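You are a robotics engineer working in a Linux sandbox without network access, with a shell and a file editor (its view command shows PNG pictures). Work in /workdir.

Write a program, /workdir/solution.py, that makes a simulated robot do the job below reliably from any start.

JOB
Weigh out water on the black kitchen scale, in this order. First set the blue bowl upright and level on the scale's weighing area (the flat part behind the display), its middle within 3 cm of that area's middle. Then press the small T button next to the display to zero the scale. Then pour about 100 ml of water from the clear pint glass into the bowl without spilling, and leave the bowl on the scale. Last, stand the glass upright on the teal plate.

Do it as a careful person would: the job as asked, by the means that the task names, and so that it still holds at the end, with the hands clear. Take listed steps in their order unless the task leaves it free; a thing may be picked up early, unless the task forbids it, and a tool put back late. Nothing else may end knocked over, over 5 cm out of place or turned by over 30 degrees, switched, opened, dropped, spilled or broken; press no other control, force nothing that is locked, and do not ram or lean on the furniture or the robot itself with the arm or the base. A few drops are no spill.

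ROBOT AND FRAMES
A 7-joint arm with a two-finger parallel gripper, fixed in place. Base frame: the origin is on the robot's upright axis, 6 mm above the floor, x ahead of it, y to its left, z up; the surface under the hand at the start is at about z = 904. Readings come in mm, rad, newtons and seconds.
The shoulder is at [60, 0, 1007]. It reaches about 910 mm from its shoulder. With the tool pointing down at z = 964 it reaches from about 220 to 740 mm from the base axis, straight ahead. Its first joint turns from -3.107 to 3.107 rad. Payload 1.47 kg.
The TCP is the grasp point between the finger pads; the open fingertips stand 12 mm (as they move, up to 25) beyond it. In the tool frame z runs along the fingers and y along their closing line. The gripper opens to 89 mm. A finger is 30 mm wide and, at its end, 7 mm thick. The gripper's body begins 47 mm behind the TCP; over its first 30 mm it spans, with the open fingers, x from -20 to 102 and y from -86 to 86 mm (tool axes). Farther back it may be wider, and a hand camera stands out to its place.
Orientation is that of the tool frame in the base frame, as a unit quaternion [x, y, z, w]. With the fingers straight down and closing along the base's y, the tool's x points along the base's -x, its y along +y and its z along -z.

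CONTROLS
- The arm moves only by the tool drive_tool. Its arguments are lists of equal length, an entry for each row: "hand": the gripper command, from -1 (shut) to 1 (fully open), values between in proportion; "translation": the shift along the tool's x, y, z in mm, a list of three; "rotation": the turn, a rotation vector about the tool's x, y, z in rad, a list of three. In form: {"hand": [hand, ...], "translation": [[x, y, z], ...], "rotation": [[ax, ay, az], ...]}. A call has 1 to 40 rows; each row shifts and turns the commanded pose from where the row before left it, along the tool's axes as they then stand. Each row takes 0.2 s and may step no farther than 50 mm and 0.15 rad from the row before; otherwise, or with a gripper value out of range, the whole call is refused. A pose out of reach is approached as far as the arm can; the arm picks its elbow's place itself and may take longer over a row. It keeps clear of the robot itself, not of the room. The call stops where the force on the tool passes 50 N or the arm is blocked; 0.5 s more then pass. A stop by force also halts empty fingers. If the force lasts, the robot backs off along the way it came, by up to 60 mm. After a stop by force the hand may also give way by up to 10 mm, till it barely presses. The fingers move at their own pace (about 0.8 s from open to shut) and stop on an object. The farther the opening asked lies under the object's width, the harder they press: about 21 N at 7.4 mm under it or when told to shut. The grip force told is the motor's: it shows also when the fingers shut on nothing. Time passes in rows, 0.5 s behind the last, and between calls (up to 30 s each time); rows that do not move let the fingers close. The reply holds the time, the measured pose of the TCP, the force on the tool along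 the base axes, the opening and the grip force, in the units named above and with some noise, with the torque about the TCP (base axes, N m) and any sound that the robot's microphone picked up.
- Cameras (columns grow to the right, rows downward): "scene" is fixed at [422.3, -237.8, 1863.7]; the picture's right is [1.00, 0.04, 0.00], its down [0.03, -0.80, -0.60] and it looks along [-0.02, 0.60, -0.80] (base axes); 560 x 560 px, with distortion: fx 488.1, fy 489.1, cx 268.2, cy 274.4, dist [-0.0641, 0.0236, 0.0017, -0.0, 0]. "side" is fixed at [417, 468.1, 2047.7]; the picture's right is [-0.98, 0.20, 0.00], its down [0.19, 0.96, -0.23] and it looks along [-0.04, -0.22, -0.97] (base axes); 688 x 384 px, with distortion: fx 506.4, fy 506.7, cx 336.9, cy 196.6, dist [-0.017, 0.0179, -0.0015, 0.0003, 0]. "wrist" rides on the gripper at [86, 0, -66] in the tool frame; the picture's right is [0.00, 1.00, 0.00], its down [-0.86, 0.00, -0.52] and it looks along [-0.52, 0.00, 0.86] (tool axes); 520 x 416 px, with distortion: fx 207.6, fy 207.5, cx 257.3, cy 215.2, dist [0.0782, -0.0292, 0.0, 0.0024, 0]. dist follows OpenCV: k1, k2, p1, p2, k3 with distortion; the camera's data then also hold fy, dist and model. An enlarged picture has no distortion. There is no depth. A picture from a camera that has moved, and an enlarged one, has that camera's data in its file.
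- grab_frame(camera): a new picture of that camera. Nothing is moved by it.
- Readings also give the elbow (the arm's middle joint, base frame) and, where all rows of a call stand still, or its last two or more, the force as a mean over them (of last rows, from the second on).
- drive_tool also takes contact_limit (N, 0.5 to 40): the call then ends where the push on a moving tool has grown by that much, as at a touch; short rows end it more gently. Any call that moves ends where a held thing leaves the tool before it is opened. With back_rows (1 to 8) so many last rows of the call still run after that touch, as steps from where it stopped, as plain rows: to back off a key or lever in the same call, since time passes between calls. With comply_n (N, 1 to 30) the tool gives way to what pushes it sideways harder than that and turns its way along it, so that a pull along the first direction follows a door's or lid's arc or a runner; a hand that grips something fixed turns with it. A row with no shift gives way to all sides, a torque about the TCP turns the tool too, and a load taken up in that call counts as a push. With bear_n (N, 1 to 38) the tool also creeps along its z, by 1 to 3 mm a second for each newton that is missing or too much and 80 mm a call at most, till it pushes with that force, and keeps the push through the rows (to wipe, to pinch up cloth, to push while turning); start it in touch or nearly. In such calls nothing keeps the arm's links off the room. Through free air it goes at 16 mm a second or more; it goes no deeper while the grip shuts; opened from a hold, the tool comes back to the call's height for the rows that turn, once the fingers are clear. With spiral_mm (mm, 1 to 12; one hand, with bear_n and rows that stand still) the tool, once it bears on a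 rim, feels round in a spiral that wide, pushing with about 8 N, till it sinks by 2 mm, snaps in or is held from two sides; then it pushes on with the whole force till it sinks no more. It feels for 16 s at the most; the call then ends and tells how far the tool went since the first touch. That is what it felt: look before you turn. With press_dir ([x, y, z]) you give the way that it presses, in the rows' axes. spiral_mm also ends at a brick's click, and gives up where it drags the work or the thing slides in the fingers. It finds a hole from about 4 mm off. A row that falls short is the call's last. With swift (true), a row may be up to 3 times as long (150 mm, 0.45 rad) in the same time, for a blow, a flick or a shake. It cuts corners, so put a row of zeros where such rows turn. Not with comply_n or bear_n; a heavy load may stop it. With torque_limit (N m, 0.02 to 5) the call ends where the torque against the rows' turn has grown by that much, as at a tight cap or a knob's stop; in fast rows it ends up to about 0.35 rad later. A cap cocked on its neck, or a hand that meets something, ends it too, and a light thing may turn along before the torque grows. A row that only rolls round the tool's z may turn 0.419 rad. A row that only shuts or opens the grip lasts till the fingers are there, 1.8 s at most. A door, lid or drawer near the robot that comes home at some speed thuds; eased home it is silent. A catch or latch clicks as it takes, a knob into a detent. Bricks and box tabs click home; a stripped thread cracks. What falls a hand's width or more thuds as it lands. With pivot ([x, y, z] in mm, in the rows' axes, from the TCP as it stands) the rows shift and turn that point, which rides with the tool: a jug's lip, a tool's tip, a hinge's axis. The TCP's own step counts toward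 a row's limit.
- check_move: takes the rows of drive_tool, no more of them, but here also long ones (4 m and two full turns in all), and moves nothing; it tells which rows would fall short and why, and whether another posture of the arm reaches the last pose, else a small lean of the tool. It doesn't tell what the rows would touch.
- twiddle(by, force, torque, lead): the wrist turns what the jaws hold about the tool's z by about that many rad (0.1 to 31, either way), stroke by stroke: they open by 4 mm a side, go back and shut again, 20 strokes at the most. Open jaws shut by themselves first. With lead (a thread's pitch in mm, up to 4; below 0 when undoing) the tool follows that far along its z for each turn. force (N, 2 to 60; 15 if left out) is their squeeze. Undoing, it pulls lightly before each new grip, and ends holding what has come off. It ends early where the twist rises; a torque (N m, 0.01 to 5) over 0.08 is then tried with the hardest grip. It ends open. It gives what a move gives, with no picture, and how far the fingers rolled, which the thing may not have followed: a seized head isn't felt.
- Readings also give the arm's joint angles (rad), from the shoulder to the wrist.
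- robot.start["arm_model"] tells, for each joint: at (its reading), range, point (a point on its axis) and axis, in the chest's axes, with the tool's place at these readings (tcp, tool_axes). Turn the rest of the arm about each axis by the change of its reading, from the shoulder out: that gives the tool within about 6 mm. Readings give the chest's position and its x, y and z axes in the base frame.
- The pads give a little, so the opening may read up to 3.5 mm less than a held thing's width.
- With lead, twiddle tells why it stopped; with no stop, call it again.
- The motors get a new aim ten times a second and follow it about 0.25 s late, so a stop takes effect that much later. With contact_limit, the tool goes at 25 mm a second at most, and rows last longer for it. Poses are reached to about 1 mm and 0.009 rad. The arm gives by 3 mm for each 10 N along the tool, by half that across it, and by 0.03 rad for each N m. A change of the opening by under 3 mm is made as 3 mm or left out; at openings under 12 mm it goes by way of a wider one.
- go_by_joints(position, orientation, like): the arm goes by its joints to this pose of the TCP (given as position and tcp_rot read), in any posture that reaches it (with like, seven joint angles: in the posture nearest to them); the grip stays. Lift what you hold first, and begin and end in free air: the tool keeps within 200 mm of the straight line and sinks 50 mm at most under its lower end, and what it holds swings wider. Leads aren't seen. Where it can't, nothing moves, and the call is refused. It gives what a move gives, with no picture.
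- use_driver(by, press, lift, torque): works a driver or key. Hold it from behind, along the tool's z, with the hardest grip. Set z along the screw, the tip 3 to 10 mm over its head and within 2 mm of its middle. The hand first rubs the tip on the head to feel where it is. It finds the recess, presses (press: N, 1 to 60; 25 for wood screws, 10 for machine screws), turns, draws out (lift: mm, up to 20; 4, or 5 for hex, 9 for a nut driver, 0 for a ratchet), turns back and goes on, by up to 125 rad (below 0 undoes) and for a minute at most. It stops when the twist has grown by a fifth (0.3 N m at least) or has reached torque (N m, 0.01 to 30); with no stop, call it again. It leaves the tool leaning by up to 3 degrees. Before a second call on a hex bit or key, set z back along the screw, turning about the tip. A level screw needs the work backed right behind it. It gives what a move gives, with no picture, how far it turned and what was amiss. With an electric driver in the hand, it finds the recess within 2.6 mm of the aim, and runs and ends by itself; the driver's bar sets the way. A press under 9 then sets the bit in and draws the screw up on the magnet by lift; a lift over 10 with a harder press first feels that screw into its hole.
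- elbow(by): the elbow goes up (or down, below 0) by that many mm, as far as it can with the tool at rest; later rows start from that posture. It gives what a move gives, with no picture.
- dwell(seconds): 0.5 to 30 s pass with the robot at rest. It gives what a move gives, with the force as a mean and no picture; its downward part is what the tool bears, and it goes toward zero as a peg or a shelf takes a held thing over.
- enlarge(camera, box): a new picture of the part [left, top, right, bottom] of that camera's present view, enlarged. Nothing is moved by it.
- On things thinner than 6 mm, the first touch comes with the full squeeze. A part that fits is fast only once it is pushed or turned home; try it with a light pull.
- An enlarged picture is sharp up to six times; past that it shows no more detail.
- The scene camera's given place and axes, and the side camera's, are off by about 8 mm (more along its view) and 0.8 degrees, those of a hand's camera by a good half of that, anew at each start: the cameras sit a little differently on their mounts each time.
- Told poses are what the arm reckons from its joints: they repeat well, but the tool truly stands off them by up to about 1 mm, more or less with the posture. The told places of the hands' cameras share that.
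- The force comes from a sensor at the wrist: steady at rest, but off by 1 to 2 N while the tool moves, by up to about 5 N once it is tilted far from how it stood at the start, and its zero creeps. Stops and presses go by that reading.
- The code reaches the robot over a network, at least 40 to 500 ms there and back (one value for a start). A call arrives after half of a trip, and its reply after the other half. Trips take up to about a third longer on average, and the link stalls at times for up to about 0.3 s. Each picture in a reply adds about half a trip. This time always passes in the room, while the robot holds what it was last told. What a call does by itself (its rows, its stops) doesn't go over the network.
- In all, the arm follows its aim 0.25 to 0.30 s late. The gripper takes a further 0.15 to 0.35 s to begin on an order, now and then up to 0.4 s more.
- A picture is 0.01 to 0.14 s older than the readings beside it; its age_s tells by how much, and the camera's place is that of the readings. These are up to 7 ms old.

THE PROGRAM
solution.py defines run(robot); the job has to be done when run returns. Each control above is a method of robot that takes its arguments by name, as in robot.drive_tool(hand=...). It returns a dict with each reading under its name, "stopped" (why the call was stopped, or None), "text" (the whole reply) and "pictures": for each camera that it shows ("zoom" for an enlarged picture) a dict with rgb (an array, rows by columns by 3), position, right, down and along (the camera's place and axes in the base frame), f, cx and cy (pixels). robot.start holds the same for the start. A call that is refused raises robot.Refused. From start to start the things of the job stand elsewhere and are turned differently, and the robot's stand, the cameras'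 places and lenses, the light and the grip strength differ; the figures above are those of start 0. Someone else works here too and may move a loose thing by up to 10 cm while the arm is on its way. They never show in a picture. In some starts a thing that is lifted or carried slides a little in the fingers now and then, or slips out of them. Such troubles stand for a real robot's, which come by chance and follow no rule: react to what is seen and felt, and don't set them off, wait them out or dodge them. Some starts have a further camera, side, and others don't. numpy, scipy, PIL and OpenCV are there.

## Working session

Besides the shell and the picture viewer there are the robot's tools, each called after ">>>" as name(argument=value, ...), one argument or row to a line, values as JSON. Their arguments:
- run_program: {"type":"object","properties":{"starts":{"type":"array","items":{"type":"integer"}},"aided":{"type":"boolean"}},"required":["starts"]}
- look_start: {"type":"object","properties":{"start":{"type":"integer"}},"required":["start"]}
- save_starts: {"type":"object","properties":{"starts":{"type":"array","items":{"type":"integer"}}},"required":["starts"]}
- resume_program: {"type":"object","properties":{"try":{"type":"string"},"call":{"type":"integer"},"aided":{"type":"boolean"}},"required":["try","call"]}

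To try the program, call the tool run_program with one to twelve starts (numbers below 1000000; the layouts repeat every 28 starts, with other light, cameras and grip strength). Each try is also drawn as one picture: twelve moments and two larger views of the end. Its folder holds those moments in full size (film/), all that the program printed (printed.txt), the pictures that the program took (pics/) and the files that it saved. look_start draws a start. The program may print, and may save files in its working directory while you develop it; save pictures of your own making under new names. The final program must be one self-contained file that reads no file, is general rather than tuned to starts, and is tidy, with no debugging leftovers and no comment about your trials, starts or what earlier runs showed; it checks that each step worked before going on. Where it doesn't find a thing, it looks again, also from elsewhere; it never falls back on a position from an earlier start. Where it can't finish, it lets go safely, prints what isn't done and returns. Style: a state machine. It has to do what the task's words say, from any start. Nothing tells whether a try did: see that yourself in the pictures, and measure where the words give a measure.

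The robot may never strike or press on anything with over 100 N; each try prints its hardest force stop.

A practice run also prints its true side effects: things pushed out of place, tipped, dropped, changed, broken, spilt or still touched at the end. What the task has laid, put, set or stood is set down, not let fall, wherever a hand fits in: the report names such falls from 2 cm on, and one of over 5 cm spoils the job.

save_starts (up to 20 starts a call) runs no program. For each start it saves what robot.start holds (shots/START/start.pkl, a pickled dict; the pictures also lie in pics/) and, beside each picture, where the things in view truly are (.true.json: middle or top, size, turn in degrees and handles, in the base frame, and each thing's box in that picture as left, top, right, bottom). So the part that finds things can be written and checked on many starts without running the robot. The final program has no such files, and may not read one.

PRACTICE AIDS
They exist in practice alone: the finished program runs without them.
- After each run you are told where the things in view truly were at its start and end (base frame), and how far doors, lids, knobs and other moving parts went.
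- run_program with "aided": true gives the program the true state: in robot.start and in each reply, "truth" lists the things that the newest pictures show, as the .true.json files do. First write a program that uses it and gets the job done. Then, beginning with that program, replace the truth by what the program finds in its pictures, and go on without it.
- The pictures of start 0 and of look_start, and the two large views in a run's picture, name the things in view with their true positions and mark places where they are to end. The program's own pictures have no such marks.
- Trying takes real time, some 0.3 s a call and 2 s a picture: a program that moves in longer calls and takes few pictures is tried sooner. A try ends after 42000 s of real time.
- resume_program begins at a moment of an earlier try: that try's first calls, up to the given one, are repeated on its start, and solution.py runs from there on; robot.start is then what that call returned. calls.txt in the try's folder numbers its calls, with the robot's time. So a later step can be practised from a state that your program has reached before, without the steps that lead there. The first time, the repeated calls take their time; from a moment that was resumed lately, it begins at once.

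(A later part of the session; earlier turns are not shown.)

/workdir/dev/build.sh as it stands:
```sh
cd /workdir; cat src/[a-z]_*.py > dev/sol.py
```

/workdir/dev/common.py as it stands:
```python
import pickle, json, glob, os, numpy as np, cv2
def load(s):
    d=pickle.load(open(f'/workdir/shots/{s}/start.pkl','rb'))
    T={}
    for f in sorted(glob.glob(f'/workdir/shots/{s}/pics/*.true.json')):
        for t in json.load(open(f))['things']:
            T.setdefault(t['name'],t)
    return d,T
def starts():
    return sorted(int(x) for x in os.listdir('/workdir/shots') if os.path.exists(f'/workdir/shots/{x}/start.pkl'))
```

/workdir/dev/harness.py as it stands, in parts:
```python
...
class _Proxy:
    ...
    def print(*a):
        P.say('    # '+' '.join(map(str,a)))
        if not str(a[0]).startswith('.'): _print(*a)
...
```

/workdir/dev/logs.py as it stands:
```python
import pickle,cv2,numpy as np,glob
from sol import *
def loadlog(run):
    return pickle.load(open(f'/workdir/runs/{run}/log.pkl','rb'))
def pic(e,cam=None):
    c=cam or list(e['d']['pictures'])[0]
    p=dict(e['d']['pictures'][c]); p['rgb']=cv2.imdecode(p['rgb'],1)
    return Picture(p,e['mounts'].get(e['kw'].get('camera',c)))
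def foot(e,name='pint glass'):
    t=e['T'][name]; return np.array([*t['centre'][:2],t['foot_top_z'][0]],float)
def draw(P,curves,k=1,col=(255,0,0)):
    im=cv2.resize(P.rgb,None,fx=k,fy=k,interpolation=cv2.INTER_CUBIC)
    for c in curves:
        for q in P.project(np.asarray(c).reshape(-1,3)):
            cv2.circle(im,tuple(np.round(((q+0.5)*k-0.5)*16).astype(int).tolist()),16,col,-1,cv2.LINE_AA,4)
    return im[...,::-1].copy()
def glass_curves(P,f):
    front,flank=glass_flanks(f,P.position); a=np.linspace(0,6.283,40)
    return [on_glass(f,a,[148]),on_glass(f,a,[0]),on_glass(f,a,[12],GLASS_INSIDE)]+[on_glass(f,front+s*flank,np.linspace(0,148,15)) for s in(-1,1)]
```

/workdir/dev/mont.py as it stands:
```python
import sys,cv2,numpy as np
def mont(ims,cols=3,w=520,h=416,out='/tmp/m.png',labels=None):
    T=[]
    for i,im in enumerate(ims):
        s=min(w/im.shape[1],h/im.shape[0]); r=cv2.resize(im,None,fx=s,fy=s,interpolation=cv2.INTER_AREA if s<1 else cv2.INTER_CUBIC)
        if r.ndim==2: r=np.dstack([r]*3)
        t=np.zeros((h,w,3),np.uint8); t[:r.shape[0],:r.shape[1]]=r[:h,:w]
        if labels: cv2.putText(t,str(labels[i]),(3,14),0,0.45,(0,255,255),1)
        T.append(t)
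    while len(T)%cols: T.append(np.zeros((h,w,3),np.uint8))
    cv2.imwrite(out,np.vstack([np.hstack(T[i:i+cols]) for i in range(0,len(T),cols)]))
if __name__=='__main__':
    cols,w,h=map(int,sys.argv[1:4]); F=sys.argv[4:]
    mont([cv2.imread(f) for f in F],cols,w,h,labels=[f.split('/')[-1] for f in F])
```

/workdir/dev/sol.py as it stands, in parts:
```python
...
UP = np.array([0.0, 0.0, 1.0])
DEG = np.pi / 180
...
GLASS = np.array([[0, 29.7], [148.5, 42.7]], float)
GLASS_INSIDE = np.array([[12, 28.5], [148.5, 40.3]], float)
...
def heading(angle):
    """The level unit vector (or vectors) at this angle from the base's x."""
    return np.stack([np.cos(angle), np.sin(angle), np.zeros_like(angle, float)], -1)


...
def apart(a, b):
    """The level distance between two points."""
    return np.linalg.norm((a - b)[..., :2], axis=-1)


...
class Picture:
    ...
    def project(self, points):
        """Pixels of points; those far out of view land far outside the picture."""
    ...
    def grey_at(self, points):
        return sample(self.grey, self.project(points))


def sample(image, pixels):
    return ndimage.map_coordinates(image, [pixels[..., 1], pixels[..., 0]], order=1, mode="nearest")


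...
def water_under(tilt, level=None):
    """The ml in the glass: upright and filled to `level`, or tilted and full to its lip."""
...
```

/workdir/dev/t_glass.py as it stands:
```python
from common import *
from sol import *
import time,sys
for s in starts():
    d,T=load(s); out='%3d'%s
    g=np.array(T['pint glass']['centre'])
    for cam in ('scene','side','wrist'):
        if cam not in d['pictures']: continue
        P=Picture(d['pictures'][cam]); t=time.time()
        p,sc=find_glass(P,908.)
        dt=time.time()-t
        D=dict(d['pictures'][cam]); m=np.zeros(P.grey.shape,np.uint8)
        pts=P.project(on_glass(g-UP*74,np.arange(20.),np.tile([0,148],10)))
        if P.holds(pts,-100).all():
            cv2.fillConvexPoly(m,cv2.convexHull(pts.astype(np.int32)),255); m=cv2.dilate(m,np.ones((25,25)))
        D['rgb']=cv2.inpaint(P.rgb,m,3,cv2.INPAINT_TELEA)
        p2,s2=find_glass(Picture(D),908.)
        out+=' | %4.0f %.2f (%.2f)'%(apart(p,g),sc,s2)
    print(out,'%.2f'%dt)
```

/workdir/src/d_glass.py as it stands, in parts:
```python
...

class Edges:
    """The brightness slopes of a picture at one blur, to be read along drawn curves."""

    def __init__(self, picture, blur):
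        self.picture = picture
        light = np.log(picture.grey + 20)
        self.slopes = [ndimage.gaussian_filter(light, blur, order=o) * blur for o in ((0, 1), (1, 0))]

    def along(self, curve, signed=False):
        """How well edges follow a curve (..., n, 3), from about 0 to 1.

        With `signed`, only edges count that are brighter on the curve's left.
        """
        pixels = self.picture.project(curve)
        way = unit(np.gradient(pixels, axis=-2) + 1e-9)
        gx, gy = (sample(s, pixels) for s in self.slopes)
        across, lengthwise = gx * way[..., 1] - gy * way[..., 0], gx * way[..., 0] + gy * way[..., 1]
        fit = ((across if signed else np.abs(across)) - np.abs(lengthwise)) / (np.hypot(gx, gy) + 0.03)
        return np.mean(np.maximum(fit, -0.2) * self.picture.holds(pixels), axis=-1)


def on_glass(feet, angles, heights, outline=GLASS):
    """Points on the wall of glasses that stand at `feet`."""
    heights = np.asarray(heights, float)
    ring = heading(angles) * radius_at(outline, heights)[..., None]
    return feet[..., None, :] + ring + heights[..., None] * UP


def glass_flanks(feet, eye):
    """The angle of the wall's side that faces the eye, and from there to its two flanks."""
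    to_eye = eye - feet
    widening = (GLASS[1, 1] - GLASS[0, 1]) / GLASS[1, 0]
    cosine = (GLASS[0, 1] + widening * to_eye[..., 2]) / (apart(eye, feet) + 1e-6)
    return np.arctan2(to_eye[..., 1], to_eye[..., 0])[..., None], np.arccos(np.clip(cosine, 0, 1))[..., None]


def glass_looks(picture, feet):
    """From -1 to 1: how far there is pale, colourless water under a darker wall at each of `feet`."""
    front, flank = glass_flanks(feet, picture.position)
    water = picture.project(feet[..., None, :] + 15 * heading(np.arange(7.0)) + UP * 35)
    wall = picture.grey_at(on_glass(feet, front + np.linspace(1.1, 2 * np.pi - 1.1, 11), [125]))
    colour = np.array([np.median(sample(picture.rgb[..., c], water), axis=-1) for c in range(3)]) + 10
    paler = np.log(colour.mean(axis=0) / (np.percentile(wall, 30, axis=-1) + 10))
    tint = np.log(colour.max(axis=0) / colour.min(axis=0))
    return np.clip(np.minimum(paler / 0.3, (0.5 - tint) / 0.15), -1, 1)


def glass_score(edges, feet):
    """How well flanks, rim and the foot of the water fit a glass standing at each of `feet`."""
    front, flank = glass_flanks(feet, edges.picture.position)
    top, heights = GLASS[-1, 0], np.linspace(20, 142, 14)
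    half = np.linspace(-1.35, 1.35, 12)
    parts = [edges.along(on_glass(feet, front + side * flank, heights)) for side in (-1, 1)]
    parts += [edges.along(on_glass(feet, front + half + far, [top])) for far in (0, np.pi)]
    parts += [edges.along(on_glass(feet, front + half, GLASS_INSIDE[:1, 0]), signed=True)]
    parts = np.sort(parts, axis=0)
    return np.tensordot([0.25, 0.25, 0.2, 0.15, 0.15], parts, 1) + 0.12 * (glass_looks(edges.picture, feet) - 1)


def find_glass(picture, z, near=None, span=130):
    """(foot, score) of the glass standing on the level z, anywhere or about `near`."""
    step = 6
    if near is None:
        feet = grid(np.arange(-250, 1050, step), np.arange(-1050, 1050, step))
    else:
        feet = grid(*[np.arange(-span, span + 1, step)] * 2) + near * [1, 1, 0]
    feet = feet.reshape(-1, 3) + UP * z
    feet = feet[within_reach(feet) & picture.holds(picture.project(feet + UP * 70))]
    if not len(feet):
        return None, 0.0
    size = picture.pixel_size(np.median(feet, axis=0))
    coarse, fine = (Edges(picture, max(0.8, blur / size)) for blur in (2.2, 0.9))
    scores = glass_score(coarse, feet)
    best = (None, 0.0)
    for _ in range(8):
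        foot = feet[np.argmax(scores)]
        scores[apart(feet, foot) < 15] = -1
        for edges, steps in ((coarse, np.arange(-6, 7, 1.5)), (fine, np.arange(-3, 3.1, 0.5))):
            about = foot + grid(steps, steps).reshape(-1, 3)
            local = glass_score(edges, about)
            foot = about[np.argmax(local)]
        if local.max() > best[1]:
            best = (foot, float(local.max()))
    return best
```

```bash
cd /workdir; tail -9 runs/011_start10/log.txt | cut -c1-250; for s in 1 2 3 4 7 9 11; do echo == $s; grep -E "\[(bowl|glass|plate|scale|mug)|HEARD" runs/011_start$s/log.txt | sed -E 's/^ *([0-9]+) +[0-9]+s +[a-z_:]+ +([a-z_>]+) .*p=(\[[^]]*\]) w=([0-9.]+).* q=\[[^]]*\]/\1 \2 \3 w\4/' | cut -c1-150 | grep -v click; done
```

```text
    # calib [ 1.4 -0.   0.8] 360.0 ['wrist', 'scene', 'side']
 15   50s go_by_joints: pick_bowl>face>travel_over     t=15.8 p=[54, 528, 1167] w=88.9/0.0 F=[0.2, -0.2, -0.1] q=[1.2, -0.0, 0.4, 1.6, 0.0, 1.3, -1.6]
 16   52s grab_frame:wrist pick_bowl                     
    # .spot bowl True [ 0.1 -0.5  0.8]
 17   56s drive_tool:  pick_bowl                      t=18.0 p=[55, 476, 1051] w=36.0/0.0 F=[0.0, -0.1, 0.0] q=[1.2, -0.3, 0.3, 2.2, 0.1, 0.9, -1.7]
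 18   58s grab_frame:wrist pick_bowl                     
    # .spot bowl True [ 0.2 -0.7  0.8]
 19   72s drive_tool:  pick_bowl                      t=23.0 p=[54, 511, 957] w=36.0/0.1 F=[0.1, -0.2, 0.2] q=[1.2, -0.1, 0.4, 2.3, 0.0, 0.6, -1.6] [bowl [142, 628, 939] tilt 0]
 20   79s drive_tool:  pick_bowl                      t=24.9 p=[54, 511, 957] w=0.0/21.6 F=[0.1, -0.2, 0.13] q=[1.2, -0.1, 0.4, 2.3, 0.0, 0.6, -1.6]
== 1
20 pick_bowl [474, 353, 971] w3.6 [bowl [528, 399, 956] tilt 2]
22 place_bowl [475, 354, 1010] w3.6 [bowl [528, 399, 996] tilt 2]
24 place_bowl [535, 167, 1010] w3.6 [bowl [601, 190, 996] tilt 3]
26 place_bowl [536, 168, 989] w3.6 STOP stopped in row 14: the force on the tool changed by as much as was asked; the commanded pose now lies on the r
27 place_bowl [536, 168, 989] w36.0 [bowl [603, 191, 973] tilt 0]
59 pick_glass [477, -201, 1004] w71.2 [glass [478, -200, 1009] tilt 0]
61 pick_glass [477, -202, 1104] w71.2 [glass [478, -200, 1108] tilt 0]
63 pour [545, 213, 1104] w71.2 [glass [545, 214, 1108] tilt 0]
65 pour [527, 220, 1102] w71.2 [glass [529, 220, 1106] tilt 34]
68 pour [547, 212, 1104] w71.2 [glass [547, 214, 1108] tilt 0]
71 place_glass [809, 96, 1104] w71.2 [glass [809, 98, 1109] tilt 0]
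75 place_glass [809, 98, 1016] w71.2 [glass [810, 99, 1021] tilt 1]
76 place_glass [808, 97, 994] w71.2 STOP stopped in row 15: the force on the tool changed by as much as was asked; the commanded pose now lies on the 
== 2
20 pick_bowl [431, 127, 963] w8.1 [bowl [499, 148, 947] tilt 2]
22 place_bowl [431, 127, 1002] w8.1 [bowl [499, 149, 986] tilt 2]
24 place_bowl [478, -56, 1002] w8.1 [bowl [548, -68, 987] tilt 2]
26 place_bowl [479, -57, 980] w8.1 STOP stopped in row 14: the force on the tool changed by as much as was asked; the commanded pose now lies on the r
27 place_bowl [479, -57, 980] w35.5 [bowl [550, -68, 964] tilt 0]
59 pick_glass [576, -244, 994] w71.8 [glass [578, -243, 998] tilt 0]
61 pick_glass [577, -242, 1095] w71.8 [glass [578, -241, 1099] tilt 0]
63 pour [508, -22, 1095] w71.8 [glass [508, -21, 1099] tilt 0]
65 pour [495, -7, 1093] w71.8 [glass [497, -8, 1096] tilt 34]
68 pour [508, -22, 1096] w71.8 [glass [509, -21, 1100] tilt 0]
71 place_glass [851, -132, 1095] w71.8 [glass [852, -131, 1099] tilt 0]
75 place_glass [851, -132, 1006] w71.8 [glass [852, -131, 1011] tilt 0]
76 place_glass [852, -133, 986] w71.8 STOP stopped in row 15: the force on the tool changed by as much as was asked; the commanded pose now lies on th
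== 3
20 pick_bowl [84, 591, 960] w7.2 [bowl [84, 662, 945] tilt 2]
22 place_bowl [85, 591, 999] w7.2 [bowl [85, 662, 984] tilt 2]
24 place_bowl [239, 465, 1002] w7.2 [bowl [262, 532, 987] tilt 2]
26 place_bowl [240, 465, 978] w7.2 STOP stopped in row 16: the force on the tool changed by as much as was asked; the commanded pose now lies on the r
27 place_bowl [240, 465, 978] w36.0 [bowl [261, 533, 962] tilt 0]
59 pick_glass [418, 383, 993] w73.6 [glass [418, 385, 998] tilt 0]
61 pick_glass [418, 384, 1093] w73.6 [glass [418, 385, 1098] tilt 0]
63 pour [213, 502, 1095] w73.6 [glass [212, 503, 1099] tilt 1]
65 pour [195, 492, 1092] w73.6 [glass [197, 495, 1096] tilt 34]
68 pour [213, 502, 1095] w73.6 [glass [212, 503, 1100] tilt 0]
71 place_glass [648, 549, 1095] w73.6 [glass [648, 550, 1099] tilt 0]
75 place_glass [648, 547, 1003] w73.6 [glass [648, 548, 1008] tilt 0]
76 place_glass [648, 547, 984] w73.6 STOP stopped in row 15: the force on the tool changed by as much as was asked; the commanded pose now lies on the
== 4
20 pick_bowl [674, 140, 962] w3.6 [bowl [745, 149, 947] tilt 3]
22 place_bowl [674, 139, 998] w3.6 [bowl [745, 149, 983] tilt 3]
24 place_bowl [602, -33, 999] w3.6 [bowl [672, -43, 984] tilt 3]
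26 place_bowl [602, -32, 977] w3.6 STOP stopped in row 15: the force on the tool changed by as much as was asked; the commanded pose now lies on the r
27 place_bowl [602, -32, 977] w36.0 [bowl [673, -41, 961] tilt 0]
57 pick_glass [459, -265, 977] w74.0 [glass [461, -266, 981] tilt 0]
59 pick_glass [459, -264, 992] w74.0 [glass [461, -265, 996] tilt 0]
61 pick_glass [459, -264, 1092] w74.0 [glass [461, -265, 1097] tilt 0]
63 pour [629, 4, 1094] w74.0 [glass [631, 4, 1099] tilt 0]
65 pour [615, 18, 1091] w74.0 [glass [619, 16, 1095] tilt 34]
68 pour [630, 4, 1092] w74.0 [glass [632, 5, 1097] tilt 0]
71 place_glass [747, -431, 1093] w74.0 [glass [749, -434, 1098] tilt 0]
75 place_glass [748, -431, 1003] w74.0 [glass [749, -433, 1007] tilt 0]
76 place_glass [748, -432, 983] w74.0 STOP stopped in row 14: the force on the tool changed by as much as was asked; the commanded pose now lies on th
== 7
20 pick_bowl [88, 542, 959] w7.6 [bowl [94, 612, 944] tilt 2]
22 place_bowl [87, 542, 998] w7.6 [bowl [94, 613, 982] tilt 2]
24 place_bowl [236, 420, 999] w7.6 [bowl [266, 485, 985] tilt 2]
26 place_bowl [236, 422, 977] w7.6 STOP stopped in row 16: the force on the tool changed by as much as was asked; the commanded pose now lies on the r
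27 place_bowl [236, 422, 977] w36.5 [bowl [266, 486, 961] tilt 0]
59 pick_glass [371, 312, 993] w74.5 [glass [371, 313, 997] tilt 0]
61 pick_glass [371, 312, 1091] w74.5 [glass [371, 313, 1096] tilt 0]
63 pour [210, 461, 1093] w74.5 [glass [210, 462, 1098] tilt 0]
65 pour [193, 451, 1091] w74.5 [glass [195, 453, 1095] tilt 34]
68 pour [210, 460, 1092] w74.5 [glass [210, 461, 1097] tilt 0]
71 place_glass [686, 472, 1093] w74.5 [glass [687, 473, 1097] tilt 0]
75 place_glass [687, 471, 1003] w74.5 [glass [688, 472, 1008] tilt 0]
76 place_glass [686, 472, 982] w74.5 STOP stopped in row 15: the force on the tool changed by as much as was asked; the commanded pose now lies on the
== 9
20 pick_bowl [224, 518, 963] w3.6 [bowl [248, 584, 948] tilt 2]
22 place_bowl [224, 517, 1002] w3.6 [bowl [248, 584, 987] tilt 3]
24 place_bowl [383, 392, 1003] w3.6 [bowl [430, 444, 989] tilt 3]
26 place_bowl [382, 393, 980] w3.6 STOP stopped in row 16: the force on the tool changed by as much as was asked; the commanded pose now lies on the r
27 place_bowl [382, 393, 980] w36.0 [bowl [430, 446, 964] tilt 0]
59 pick_glass [742, 134, 995] w73.9 [glass [742, 135, 999] tilt 0]
61 pick_glass [740, 134, 1096] w73.9 [glass [741, 135, 1100] tilt 0]
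63 pour [367, 434, 1096] w73.6 [glass [367, 435, 1101] tilt 0]
65 pour [349, 432, 1094] w73.6 [glass [352, 434, 1098] tilt 34]
68 pour [368, 436, 1096] w73.6 [glass [368, 436, 1101] tilt 0]
71 place_glass [694, 379, 1096] w73.6 [glass [694, 380, 1101] tilt 1]
75 place_glass [692, 379, 1006] w73.6 [glass [693, 380, 1010] tilt 1]
76 place_glass [693, 379, 986] w73.3 STOP stopped in row 15: the force on the tool changed by as much as was asked; the commanded pose now lies on the
== 11
21 pick_bowl [140, 622, 959] w8.1 [bowl [151, 692, 944] tilt 2]
23 place_bowl [140, 622, 998] w8.1 [bowl [151, 692, 984] tilt 2]
25 place_bowl [305, 488, 997] w7.1 [bowl [339, 551, 980] tilt 3]
27 place_bowl [305, 488, 980] w7.1 STOP stopped in row 13: the force on the tool changed by as much as was asked; the commanded pose now lies on the r
28 place_bowl [305, 488, 980] w36.0 [bowl [337, 551, 961] tilt 0]
60 pick_glass [420, 283, 992] w74.4 [glass [420, 285, 997] tilt 0]
62 pick_glass [420, 283, 1092] w77.2 [glass [421, 282, 1076] tilt 1]
64 pour [282, 528, 1092] w77.2 [glass [283, 527, 1076] tilt 1]
66 pour [264, 519, 1090] w77.2 [glass [257, 514, 1077] tilt 34]
69 pour [283, 527, 1092] w77.2 [glass [284, 526, 1076] tilt 1]
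72 place_glass [668, 346, 1092] w77.2 [glass [668, 344, 1077] tilt 1]
76 place_glass [668, 346, 1004] w77.2 [glass [667, 345, 988] tilt 1]
```

```bash
cd /workdir; for s in 1 2 3 4 7 9 11; do echo -n "$s: "; sed -n '/calib \[/,$p' runs/011_start$s/log.txt | grep spot | sed -E 's/.*spot (.)[a-z]+ (True|False)/\1/; s/ +/ /g; s/ [-0-9.]+ ?\]/]/' | tr '\n' ' '; echo; done
```

```text
1: b [-0.1 0.1] b [ 0. -0.6] b [-1.1 0.1] g False g [-1. 1.5] g [ 3.5 0.] g [ 2.5 0.5] p [-4.7 0.] p [-3.1 -0.3] p [-5.1 -0.1] p [-2.5 -0.1] 
2: b [-1.4 0.2] b [-2.2 -0.] b [-2.9 0.3] g [-4. -0.5] g [-1.5 1.] g [-1.5 0.5] g [2.5 1.5] p [-5.4 -4.] p [-5.4 -4.6] p [-5.2 -3.6] p [-5.6 -3.7] 
3: b [-0.6 -0.5] b [-0.6 -0.5] b [-1.4 -0.8] g [-4. 3.5] g [-2. -2.5] g [1. 2.] g False p [-4.8 2.7] p [-5.9 4.5] p [-4. 3.6] p [-6.8 5.5] 
4: b [-2.4 1.1] b [-3.1 2.5] b [-2.3 2.9] g [5. 3.] g [-3. 3.] g False g [0.5 3.5] p [1.5 8.] p [4.6 7.7] p [1.3 7.5] p [5.6 9.2] 
7: b [-0.5 -0.4] b [-0.9 -0.5] b [-0.8 0.1] g False g [-1.5 -0.5] g [2. 3.5] g [1. 1.5] p [-6.7 1.7] p [-4.7 2.6] p [-6.3 1.2] p [-4.2 2.6] 
9: b [-0.4 -0.9] b [-0.8 -1.7] b [-1.7 -0.9] g [-7.5 0.5] g [-2. -0.5] g [1. 0.] g [2. 2.5] p [-4. -1.7] p [-1.9 -0.1] p [-3.7 -2.1] p [-2.9 1.6] 
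11: b [-0.9 -0.6] b [-0.4 -0.2] b [-1.2 -0.8] g False g [-1.5 -1.] g [0.5 3.] g [1.5 2.5] p [-4.5 0.5] p [-5.6 2.9] p [-4.2 0.5] p [-6.1 4.2] 
```

```bash
cd /workdir/dev; python3 - <<'E'
from logs import *
from mont import mont
ims=[];lab=[]
for r in ('011_start3','011_start4','011_start11'):
    L=loadlog(r)
    I=[i for i,e in enumerate(L) if e['name']=='grab_frame' and e['where'].startswith('pick_glass')]
    for i in I[1:]:
        P=pic(L[i]); ims.append(P.rgb[...,::-1].copy()); lab.append('%s %d'%(r,i))
mont(ims,5,390,312,labels=lab)
E
```

```text
(no output)
```

View /tmp/m.png

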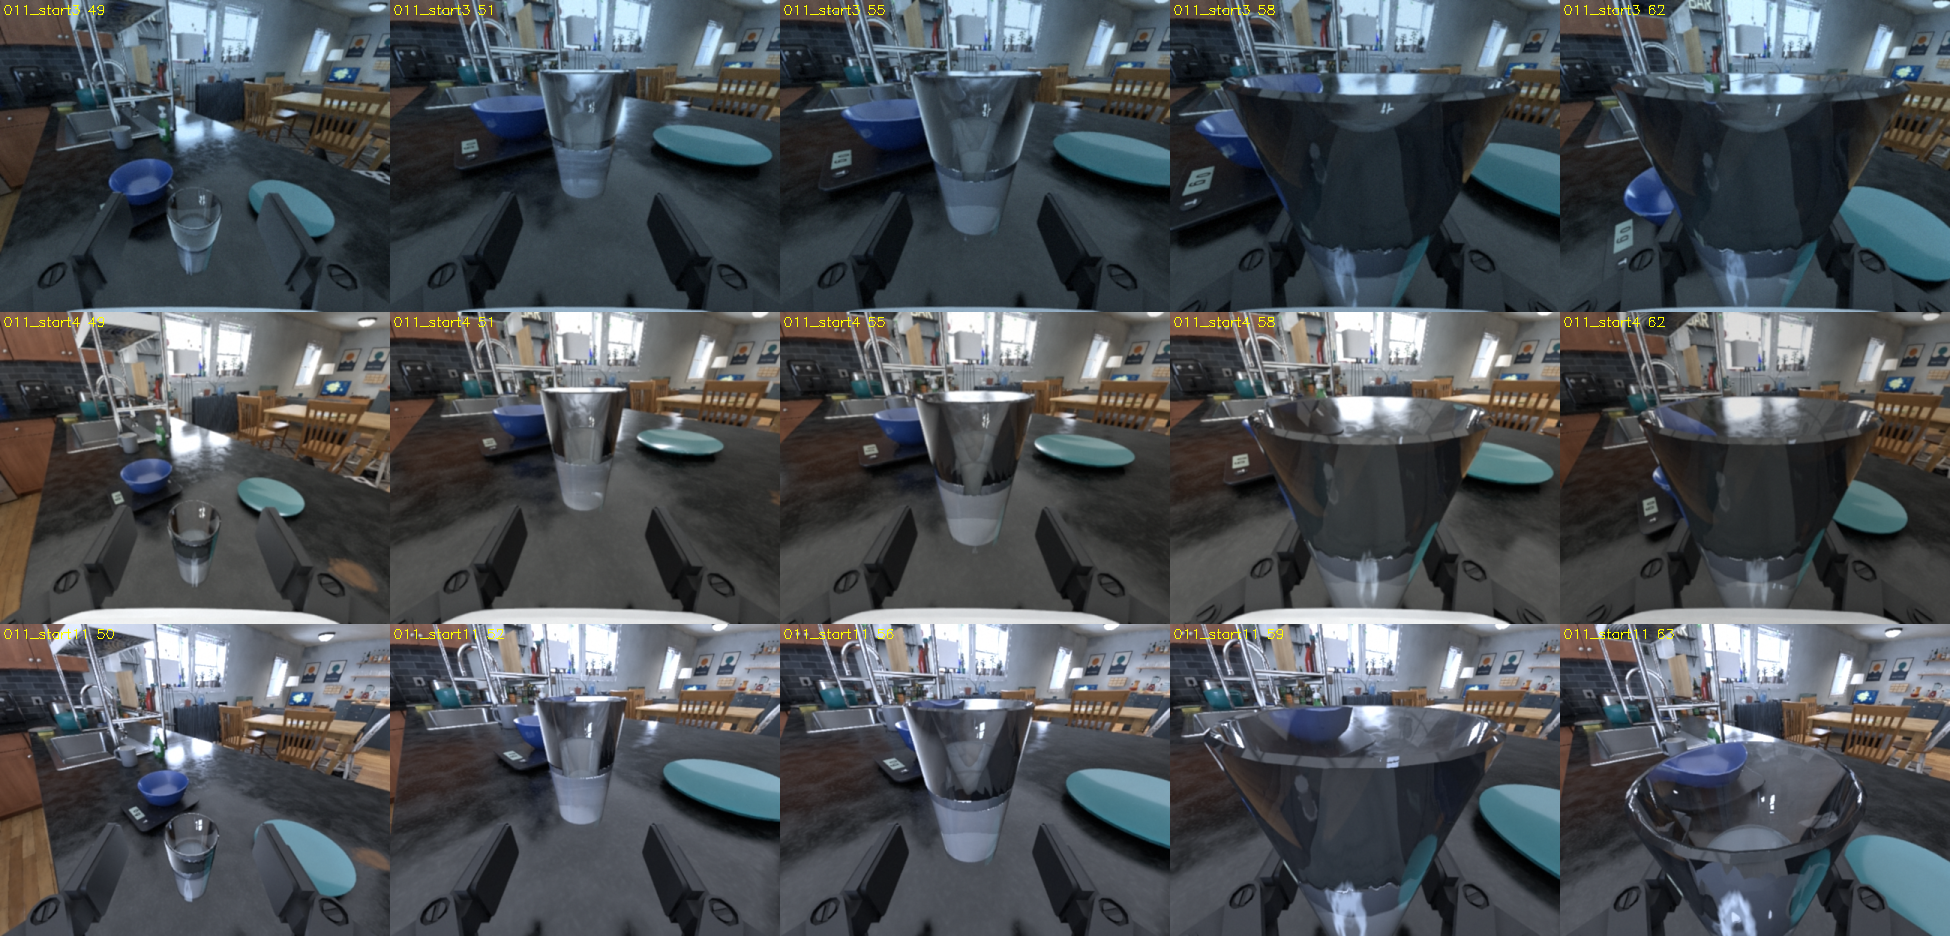

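```bash
cd /workdir; python3 - <<'E'
p='src/d_glass.py'; s=open(p).read()
s=s.replace('''    """From -1 to 1: how far there is pale, colourless water under a darker wall at each of `feet`."""
    front, flank = glass_flanks(feet, picture.position)
''','''    """From -1 to 1: how far there is colourless water, paler than the counter, at each of `feet`."""
    front, _ = glass_flanks(feet, picture.position)
''')
s=s.replace('''    wall = picture.grey_at(on_glass(feet, front + np.linspace(1.1, 2 * np.pi - 1.1, 11), [125]))
''','''    counter = picture.grey_at(feet[..., None, :] + 45 * heading(front + np.linspace(-1, 1, 7)))
''')
s=s.replace("np.percentile(wall, 30, axis=-1)","np.median(counter, axis=-1)").replace("paler / 0.3","paler / 0.15")
open(p,'w').write(s)
E
sh dev/build.sh; cd dev; cat > t_gclose.py <<'E'
from logs import *
import sys,os,time
for r in sorted(glob.glob('/workdir/runs/%s*/log.pkl'%sys.argv[1])):
    r=r.split('/')[-2]; L=loadlog(r); out=r.ljust(13)
    I=[i for i,e in enumerate(L) if e['name']=='grab_frame' and e['where'].startswith('pick_glass')]
    for i in I[:4]:
        P=pic(L[i]); f=foot(L[i]); t=time.time(); p,sc=find_glass(P,f[2],f); dt=time.time()-t
        m=np.zeros(P.grey.shape,np.uint8); pts=P.project(on_glass(f,np.arange(20.),np.tile([0,148],10)))
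        cv2.fillConvexPoly(m,cv2.convexHull(pts.astype(np.int32)),255); m=cv2.dilate(m,np.ones((15,15)))
        P.rgb=cv2.inpaint(P.rgb,m,3,cv2.INPAINT_TELEA); P.grey=P.rgb.mean(axis=2,dtype=np.float32)
        out+=' | %4.1f %.2f (%.2f)'%(apart(p,f),sc,find_glass(P,f[2])[1])
    if I: print(out,'%.2fs'%dt)
E
python3 t_gclose.py 01; python3 t_glass.py | awk '{printf "%s:%s/%s/%s ", $1,$3,$4,$5} END{print ""}'
```

```text
010_start5    |  2.2 0.64 (0.18) |  4.5 0.44 (0.30) |  5.0 0.61 (0.26) |  5.0 0.58 (0.28) 0.08s
011_start1    |  1.1 0.34 (0.21) | 79.2 0.25 (0.33) |  2.5 0.48 (0.26) |  4.0 0.42 (0.29) 0.08s
011_start11   |  1.1 0.54 (0.29) |  3.5 0.31 (0.35) |  2.0 0.52 (0.37) |  3.6 0.50 (0.33) 0.08s
011_start2    |  1.1 0.28 (0.15) |  1.1 0.42 (0.21) |  2.7 0.49 (0.28) |  3.2 0.44 (0.25) 0.08s
011_start3    |  1.4 0.52 (0.28) |  4.9 0.45 (0.26) |  2.1 0.46 (0.22) |  2.1 0.42 (0.22) 0.08s
011_start4    |  3.5 0.46 (0.14) | 76.1 0.21 (0.31) |  3.0 0.46 (0.31) |  3.8 0.42 (0.27) 0.08s
011_start7    |  1.0 0.58 (0.19) |  4.0 0.59 (0.31) |  3.8 0.56 (0.32) |  4.0 0.53 (0.31) 0.08s
011_start9    |  0.0 0.61 (0.19) |  1.6 0.45 (0.18) |  4.9 0.39 (0.20) |  3.9 0.42 (0.21) 0.08s
0:11/0.45/(0.33) 1:11/0.31/(0.25) 2:16/0.47/(0.24) 3:25/0.49/(0.30) 4:16/0.46/(0.31) 5:29/0.49/(0.27) 6:17/0.52/(0.16) 7:13/0.43/(0.28) 8:18/0.54/(0.28) 9:2/0.42/(0.40) 10:14/0.46/(0.31) 11:11/0.53/(0.27) 13:9/0.43/(0.36) 14:938/0.35/(0.35) 15:23/0.49/(0.32) 16:800/0.32/(0.32) 17:10/0.53/(0.41) 18:11/0.61/(0.29) 19:36/0.55/(0.27) 20:17/0.43/(0.28) 21:13/0.54/(0.25) 22:16/0.44/(0.33) 23:14/0.60/(0.21) 24:15/0.46/(0.34) 25:21/0.54/(0.30) 26:11/0.46/(0.33) 27:17/0.53/(0.28) 28:18/0.59/(0.19) 29:30/0.42/(0.30) 30:12/0.22/(0.20) 31:14/0.51/(0.26) 32:4/0.48/(0.24) 33:745/0.35/(0.35) 34:4/0.53/(0.29) 35:16/0.46/(0.27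) 36:12/0.45/(0.34) 37:787/0.34/(0.34) 38:702/0.29/(0.29) 39:18/0.56/(0.35) 
```

```bash
cd /workdir/dev; python3 - <<'E'
from logs import *
from mont import mont
ims=[];lab=[]
for r in sorted(glob.glob('/workdir/runs/01*/log.pkl')):
    r=r.split('/')[-2]; L=loadlog(r)
    for e in L:
        if e['name']=='enlarge' and e['where'].startswith('pick_glass'):
            P=pic(e); f=foot(e); ims.append(draw(P,glass_curves(P,f),1)); lab.append(r+str(P.size))
mont(ims,4,480,520,labels=lab)
E
```

```text
(no output)
```

View /tmp/m.png

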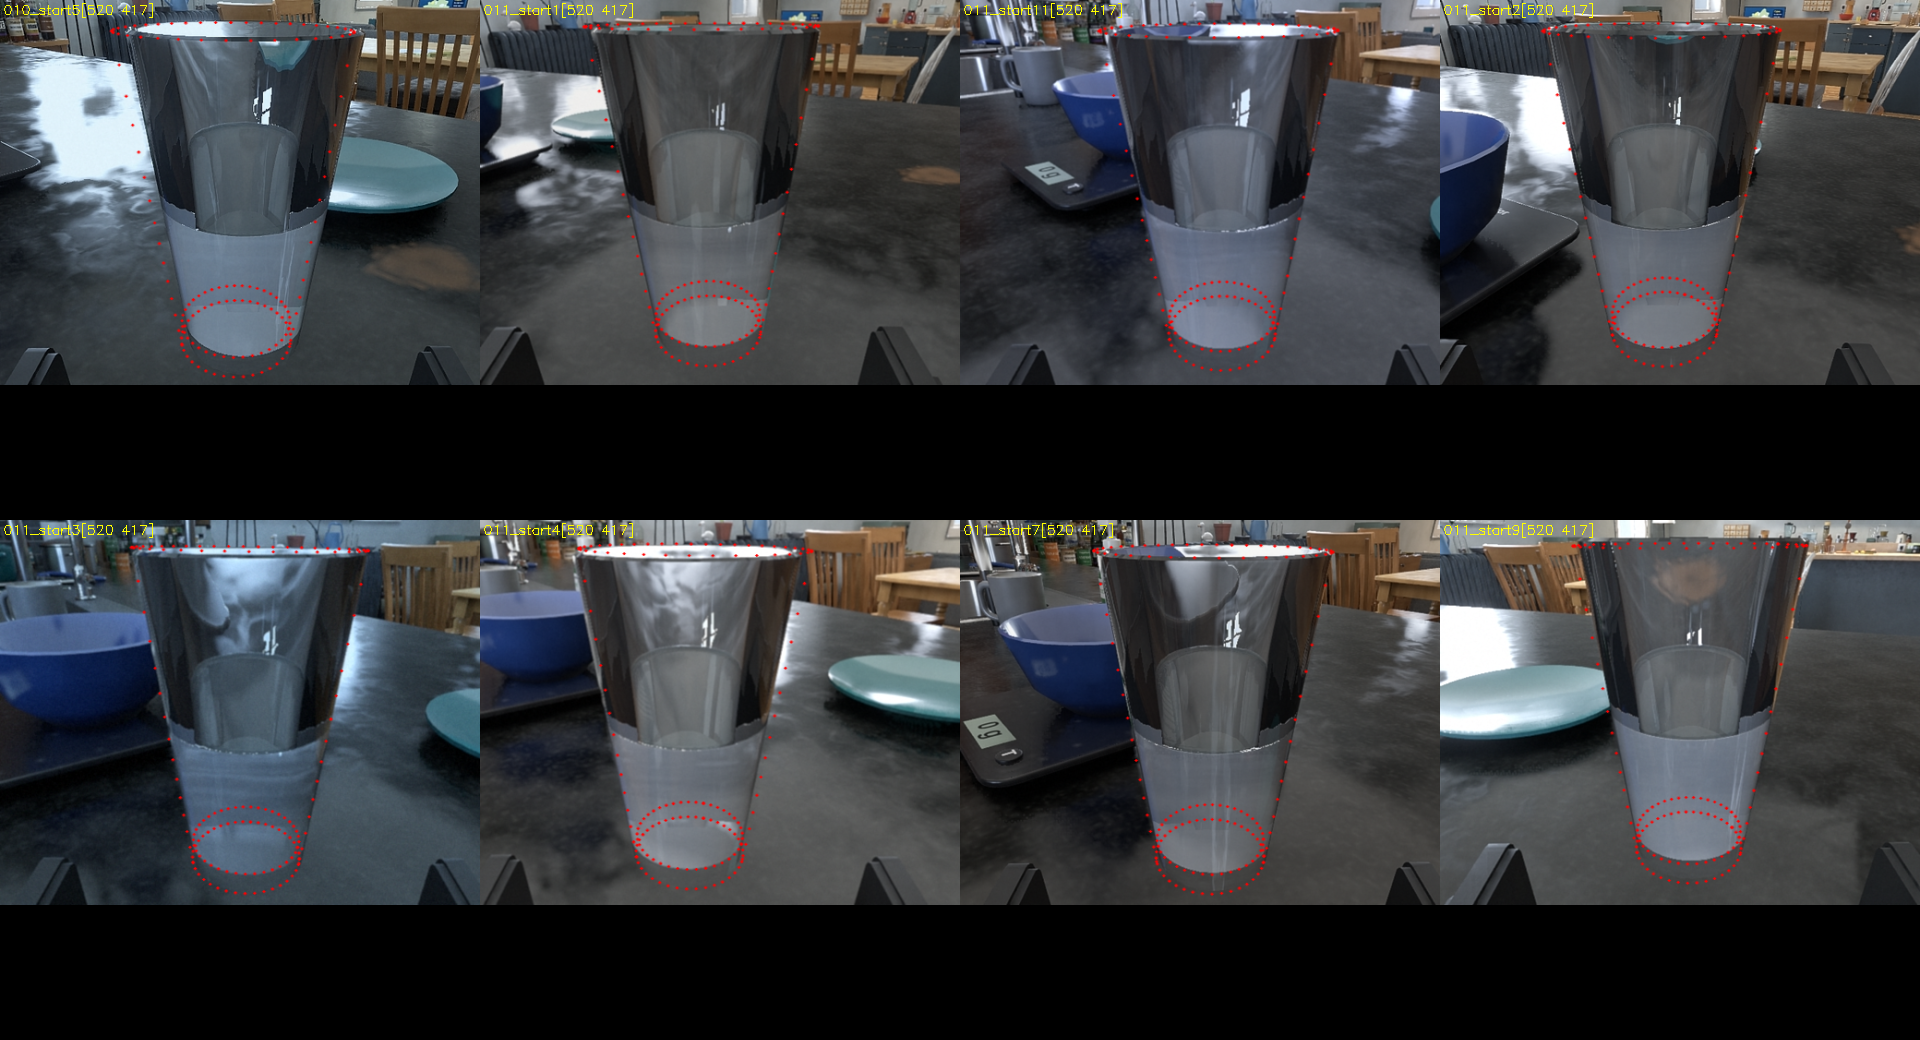

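```bash
cd /workdir; python3 - <<'E'
p='src/d_glass.py'; s=open(p).read()
i=s.index('def glass_looks'); j=s.index('def find_glass')
s=s[:i]+'''def glass_looks(picture, feet):
    """From -1 to 1: how far there is pale, colourless water at each of `feet`."""
    front, _ = glass_flanks(feet, picture.position)
    water = picture.project(feet[..., None, :] + 15 * heading(np.arange(7.0)) + UP * 35)
    wall = picture.grey_at(on_glass(feet, front + np.linspace(0.8, 2 * np.pi - 0.8, 11), [110]))
    counter = picture.grey_at(feet[..., None, :] + 45 * heading(front + np.linspace(-1, 1, 7)))
    colour = np.array([np.median(sample(picture.rgb[..., c], water), axis=-1) for c in range(3)]) + 10
    dark = np.minimum(np.percentile(wall, 20, axis=-1), np.median(counter, axis=-1)) + 10
    tint = np.log(colour.max(axis=0) / colour.min(axis=0))
    return np.clip(np.minimum(np.log(colour.mean(axis=0) / dark) / 0.3, (0.5 - tint) / 0.15), -1, 1)


def water_line(edges, feet, height):
    """How well the near half of a ring inside the glass is paler above than below."""
    front, _ = glass_flanks(feet, edges.picture.position)
    return edges.along(on_glass(feet, front + HALF_RING, height, GLASS_INSIDE), signed=True)


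def glass_score(edges, feet):
    """How well flanks, rim and water fit a glass standing at each of `feet`."""
    front, flank = glass_flanks(feet, edges.picture.position)
    parts = [edges.along(on_glass(feet, front + side * flank, np.linspace(20, 142, 14))) for side in (-1, 1)]
    parts += [edges.along(on_glass(feet, front + HALF_RING + far, GLASS[1:, 0])) for far in (0, np.pi)]
    parts += [water_line(edges, feet, GLASS_INSIDE[:1, 0])]
    outline = np.tensordot([0.25, 0.25, 0.2, 0.15, 0.15], np.sort(parts, axis=0), 1)
    return outline + 0.12 * (glass_looks(edges.picture, feet) - 1)


'''+s[j:]
s=s.replace('''class Edges:''','''HALF_RING = np.linspace(-1.35, 1.35, 12)


class Edges:''')
open(p,'w').write(s)
E
sh dev/build.sh; cd dev; python3 t_gclose.py 01; python3 t_glass.py | awk '{printf "%s:%s/%s/%s ", $1,$3,$4,$5} END{print ""}'; cat > t_level.py <<'E'
from logs import *
from mont import mont
ims=[];lab=[]
for r in sorted(glob.glob('/workdir/runs/01*/log.pkl')):
    r=r.split('/')[-2]; L=loadlog(r)
    for k,e in enumerate(L):
        if e['name']=='enlarge' and e['where'].startswith('pick_glass'):
            P=pic(e); f0=foot(e); f,sc=find_glass(P,f0[2],f0,20)
            front,_=glass_flanks(f,P.position); H=np.arange(0,160,0.2); A=np.linspace(-1.1,1.1,200)
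            u=P.grey_at(on_glass(f,front+A,H[:,None],GLASS_INSIDE))
            g=np.median(ndimage.gaussian_filter1d(np.log(u+20),3,axis=0,order=1),axis=1)
            lv=H[np.argmin(np.where((H>40)&(H<130),g,0))]; b=H[np.argmax(np.where(H<20,g,0))]
            W=[x['d']['mean force'][2] for x in L[k:] if x['name']=='dwell']
            print(r,(f-f0).round(1),round(sc,2),'level %.1f bottom %.1f'%(lv,b),'weight %.2f'%(W[0]-W[1]))
            ims.append(np.clip(u[::-1]*1.3,0,255).astype(np.uint8)); lab.append(r)
mont(ims,8,200,800,labels=lab)
E
python3 t_level.py
```

```text
010_start5    |  2.2 0.62 (0.17) |  4.3 0.58 (0.30) |  4.3 0.57 (0.34) |  3.8 0.47 (0.24) 0.09s
011_start1    |  2.1 0.49 (0.20) |  1.6 0.48 (0.33) |  1.1 0.49 (0.26) | 46.3 0.37 (0.29) 0.08s
011_start11   |  1.8 0.56 (0.31) |  3.0 0.48 (0.33) |  0.7 0.55 (0.37) |  2.5 0.50 (0.33) 0.09s
011_start2    |  1.1 0.52 (0.30) |  2.0 0.48 (0.22) |  0.7 0.43 (0.28) |  3.2 0.35 (0.25) 0.09s
011_start3    |  1.4 0.53 (0.25) |  2.2 0.41 (0.26) |  1.0 0.50 (0.22) |  3.8 0.38 (0.22) 0.09s
011_start4    |  3.9 0.46 (0.16) |  2.2 0.40 (0.31) |  2.9 0.49 (0.33) |  1.8 0.44 (0.29) 0.09s
011_start7    |  1.5 0.59 (0.23) |  3.9 0.56 (0.28) |  1.0 0.58 (0.32) |  2.1 0.54 (0.30) 0.09s
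011_start9    |  0.5 0.60 (0.19) |  1.0 0.44 (0.18) |  3.5 0.35 (0.20) |  2.2 0.39 (0.20) 0.09s
0:10/0.46/(0.36) 1:12/0.38/(0.27) 2:13/0.47/(0.23) 3:22/0.47/(0.29) 4:15/0.53/(0.26) 5:29/0.49/(0.27) 6:17/0.52/(0.17) 7:12/0.50/(0.27) 8:18/0.56/(0.30) 9:2/0.43/(0.39) 10:16/0.46/(0.28) 11:11/0.50/(0.29) 13:9/0.49/(0.34) 14:938/0.33/(0.33) 15:23/0.51/(0.30) 16:25/0.39/(0.31) 17:8/0.53/(0.39) 18:11/0.62/(0.29) 19:37/0.57/(0.28) 20:14/0.45/(0.27) 21:13/0.52/(0.28) 22:16/0.44/(0.31) 23:13/0.57/(0.18) 24:15/0.48/(0.34) 25:21/0.54/(0.28) 26:11/0.44/(0.32) 27:18/0.55/(0.40) 28:16/0.49/(0.23) 29:29/0.48/(0.26) 30:13/0.49/(0.20) 31:13/0.49/(0.26) 32:3/0.51/(0.27) 33:10/0.43/(0.34) 34:4/0.51/(0.28) 35:12/0.38/(0.28) 36:13/0.40/(0.37) 37:19/0.57/(0.34) 38:12/0.47/(0.30) 39:17/0.54/(0.34) 
010_start5 [ 1.  -4.5  0. ] 0.59 level 80.6 bottom 11.2 weight 5.47
011_start1 [ 0.  -1.5  0. ] 0.53 level 80.6 bottom 12.6 weight 5.39
011_start11 [1. 1. 0.] 0.54 level 81.0 bottom 12.6 weight 5.18
011_start2 [-0.5  0.   0. ] 0.49 level 81.8 bottom 11.6 weight 5.37
011_start3 [0.5 0.  0. ] 0.46 level 79.6 bottom 11.4 weight 5.35
011_start4 [-1.  2.  0.] 0.43 level 80.8 bottom 12.4 weight 5.58
011_start7 [1.  0.5 0. ] 0.61 level 81.2 bottom 12.6 weight 5.43
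011_start9 [2.5 2.  0. ] 0.42 level 82.0 bottom 11.0 weight 5.20
```

View /tmp/m.png

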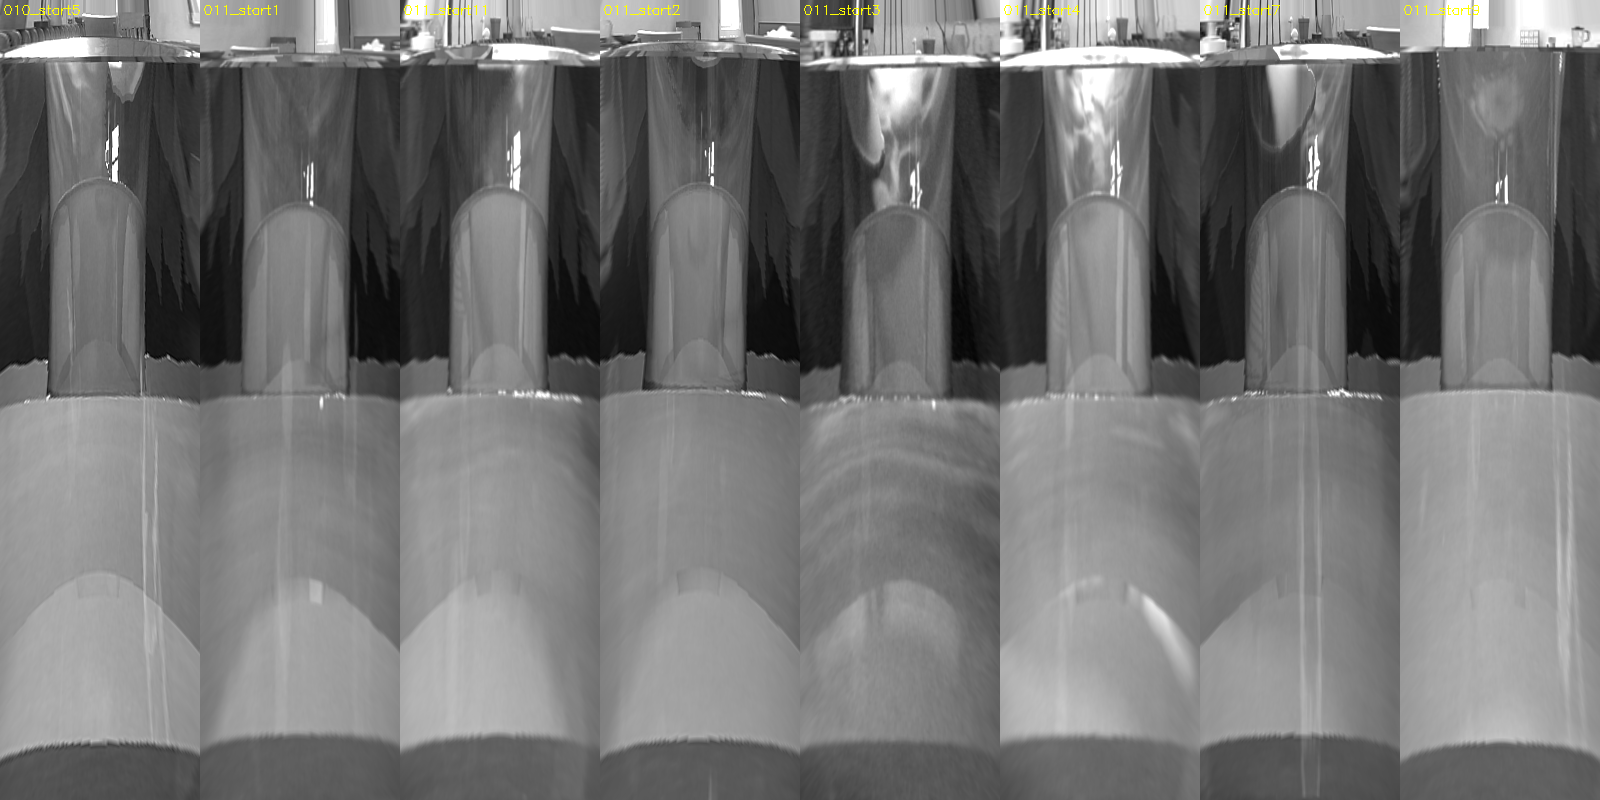

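```bash
cd /workdir/dev; cat > t_level.py <<'E'
from logs import *
print('V',water_under(0,81),[(t,round(water_under(0,81)-water_under(t*DEG))) for t in (56,58,60,62,65,68,71,73,74,77,83)])
for r in sorted(glob.glob('/workdir/runs/01*/log.pkl')):
    r=r.split('/')[-2]; L=loadlog(r)
    for k,e in enumerate(L):
        if e['name']=='enlarge' and e['where'].startswith('pick_glass'):
            P=pic(e); f0=foot(e); f,sc=find_glass(P,f0[2],f0,20)
            front,_=glass_flanks(f,P.position); H=np.arange(0,160,0.1); A=np.linspace(-1.1,1.1,120)
            u=P.grey_at(on_glass(f,front+A,H[:,None],GLASS_INSIDE))
            G=ndimage.gaussian_filter1d(np.log(u+20),5,axis=0,order=1)*5
            g=np.median(G,axis=1)
            lv=H[np.argmin(np.where((H>40)&(H<130),g,0))]; b=H[np.argmax(np.where(H<20,g,0))]
            gs=np.median(G[:,np.abs(A)>0.6],axis=1)
            gs=np.where((H>141)&(H<154),gs,0); i=np.flatnonzero(gs>0.03)[0]; i+=np.argmax(gs[i:i+10]); rim=H[i]
            cam=P.position-f0
            print(r,'level %.1f bottom %.1f rim %.1f'%(lv,b,rim),'corr %.1f'%(12+(lv-b)*(147-12)/(rim-b)),'g %.2f %.2f'%(g[(H>40)&(H<130)].min(),g[H<20].max()),'cam h %.1f'%cam[2],(P.told[0]-f0)[2].round(1),e['mounts']['wrist'][:3].round(1),(e['mounts']['wrist'][3:]/DEG).round(2))
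E
python3 t_level.py
```

```text
V 215.49257999770208 [(56, -43), (58, -26), (60, -8), (62, 11), (65, 44), (68, 78), (71, 110), (73, 131), (74, 141), (77, 168), (83, 209)]
010_start5 level 80.6 bottom 11.1 rim 147.2 corr 80.9 g -0.14 0.18 cam h 158.9 156.8 [ 3.2 -5.1  4.4] [-0.45 -0.02 -0.24]
011_start1 level 80.8 bottom 12.6 rim 146.4 corr 80.8 g -0.08 0.11 cam h 152.0 157.4 [5.9 3.5 4.7] [-0.23 -0.21 -0.1 ]
011_start11 level 81.0 bottom 12.5 rim 146.7 corr 80.9 g -0.07 0.12 cam h 156.5 157.2 [ 3.4 -4.   8. ] [-0.36 -0.24 -0.07]
011_start2 level 81.8 bottom 11.6 rim 148.3 corr 81.3 g -0.08 0.14 cam h 156.9 157.7 [ 1.8 -5.3 10.2] [-0.09  0.02  0.15]
011_start3 level 79.6 bottom 11.4 rim 145.9 corr 80.5 g -0.08 0.07 cam h 151.0 157.5 [-0.3  3.2  7.2] [ 0.24 -0.09 -0.83]
011_start4 level 80.2 bottom 12.4 rim 145.8 corr 80.6 g -0.06 0.10 cam h 155.6 156.4 [-1.8  0.9  0.1] [ 0.35 -0.29 -0.71]
011_start7 level 81.2 bottom 12.8 rim 146.7 corr 81.0 g -0.07 0.13 cam h 156.1 157.1 [-1.6 -2.7  6.4] [-0.07 -0.09 -0.34]
011_start9 level 82.0 bottom 11.0 rim 149.5 corr 81.2 g -0.11 0.14 cam h 151.1 156.6 [-1.4  0.7  9.4] [ 0.14 -0.49  0.13]
```

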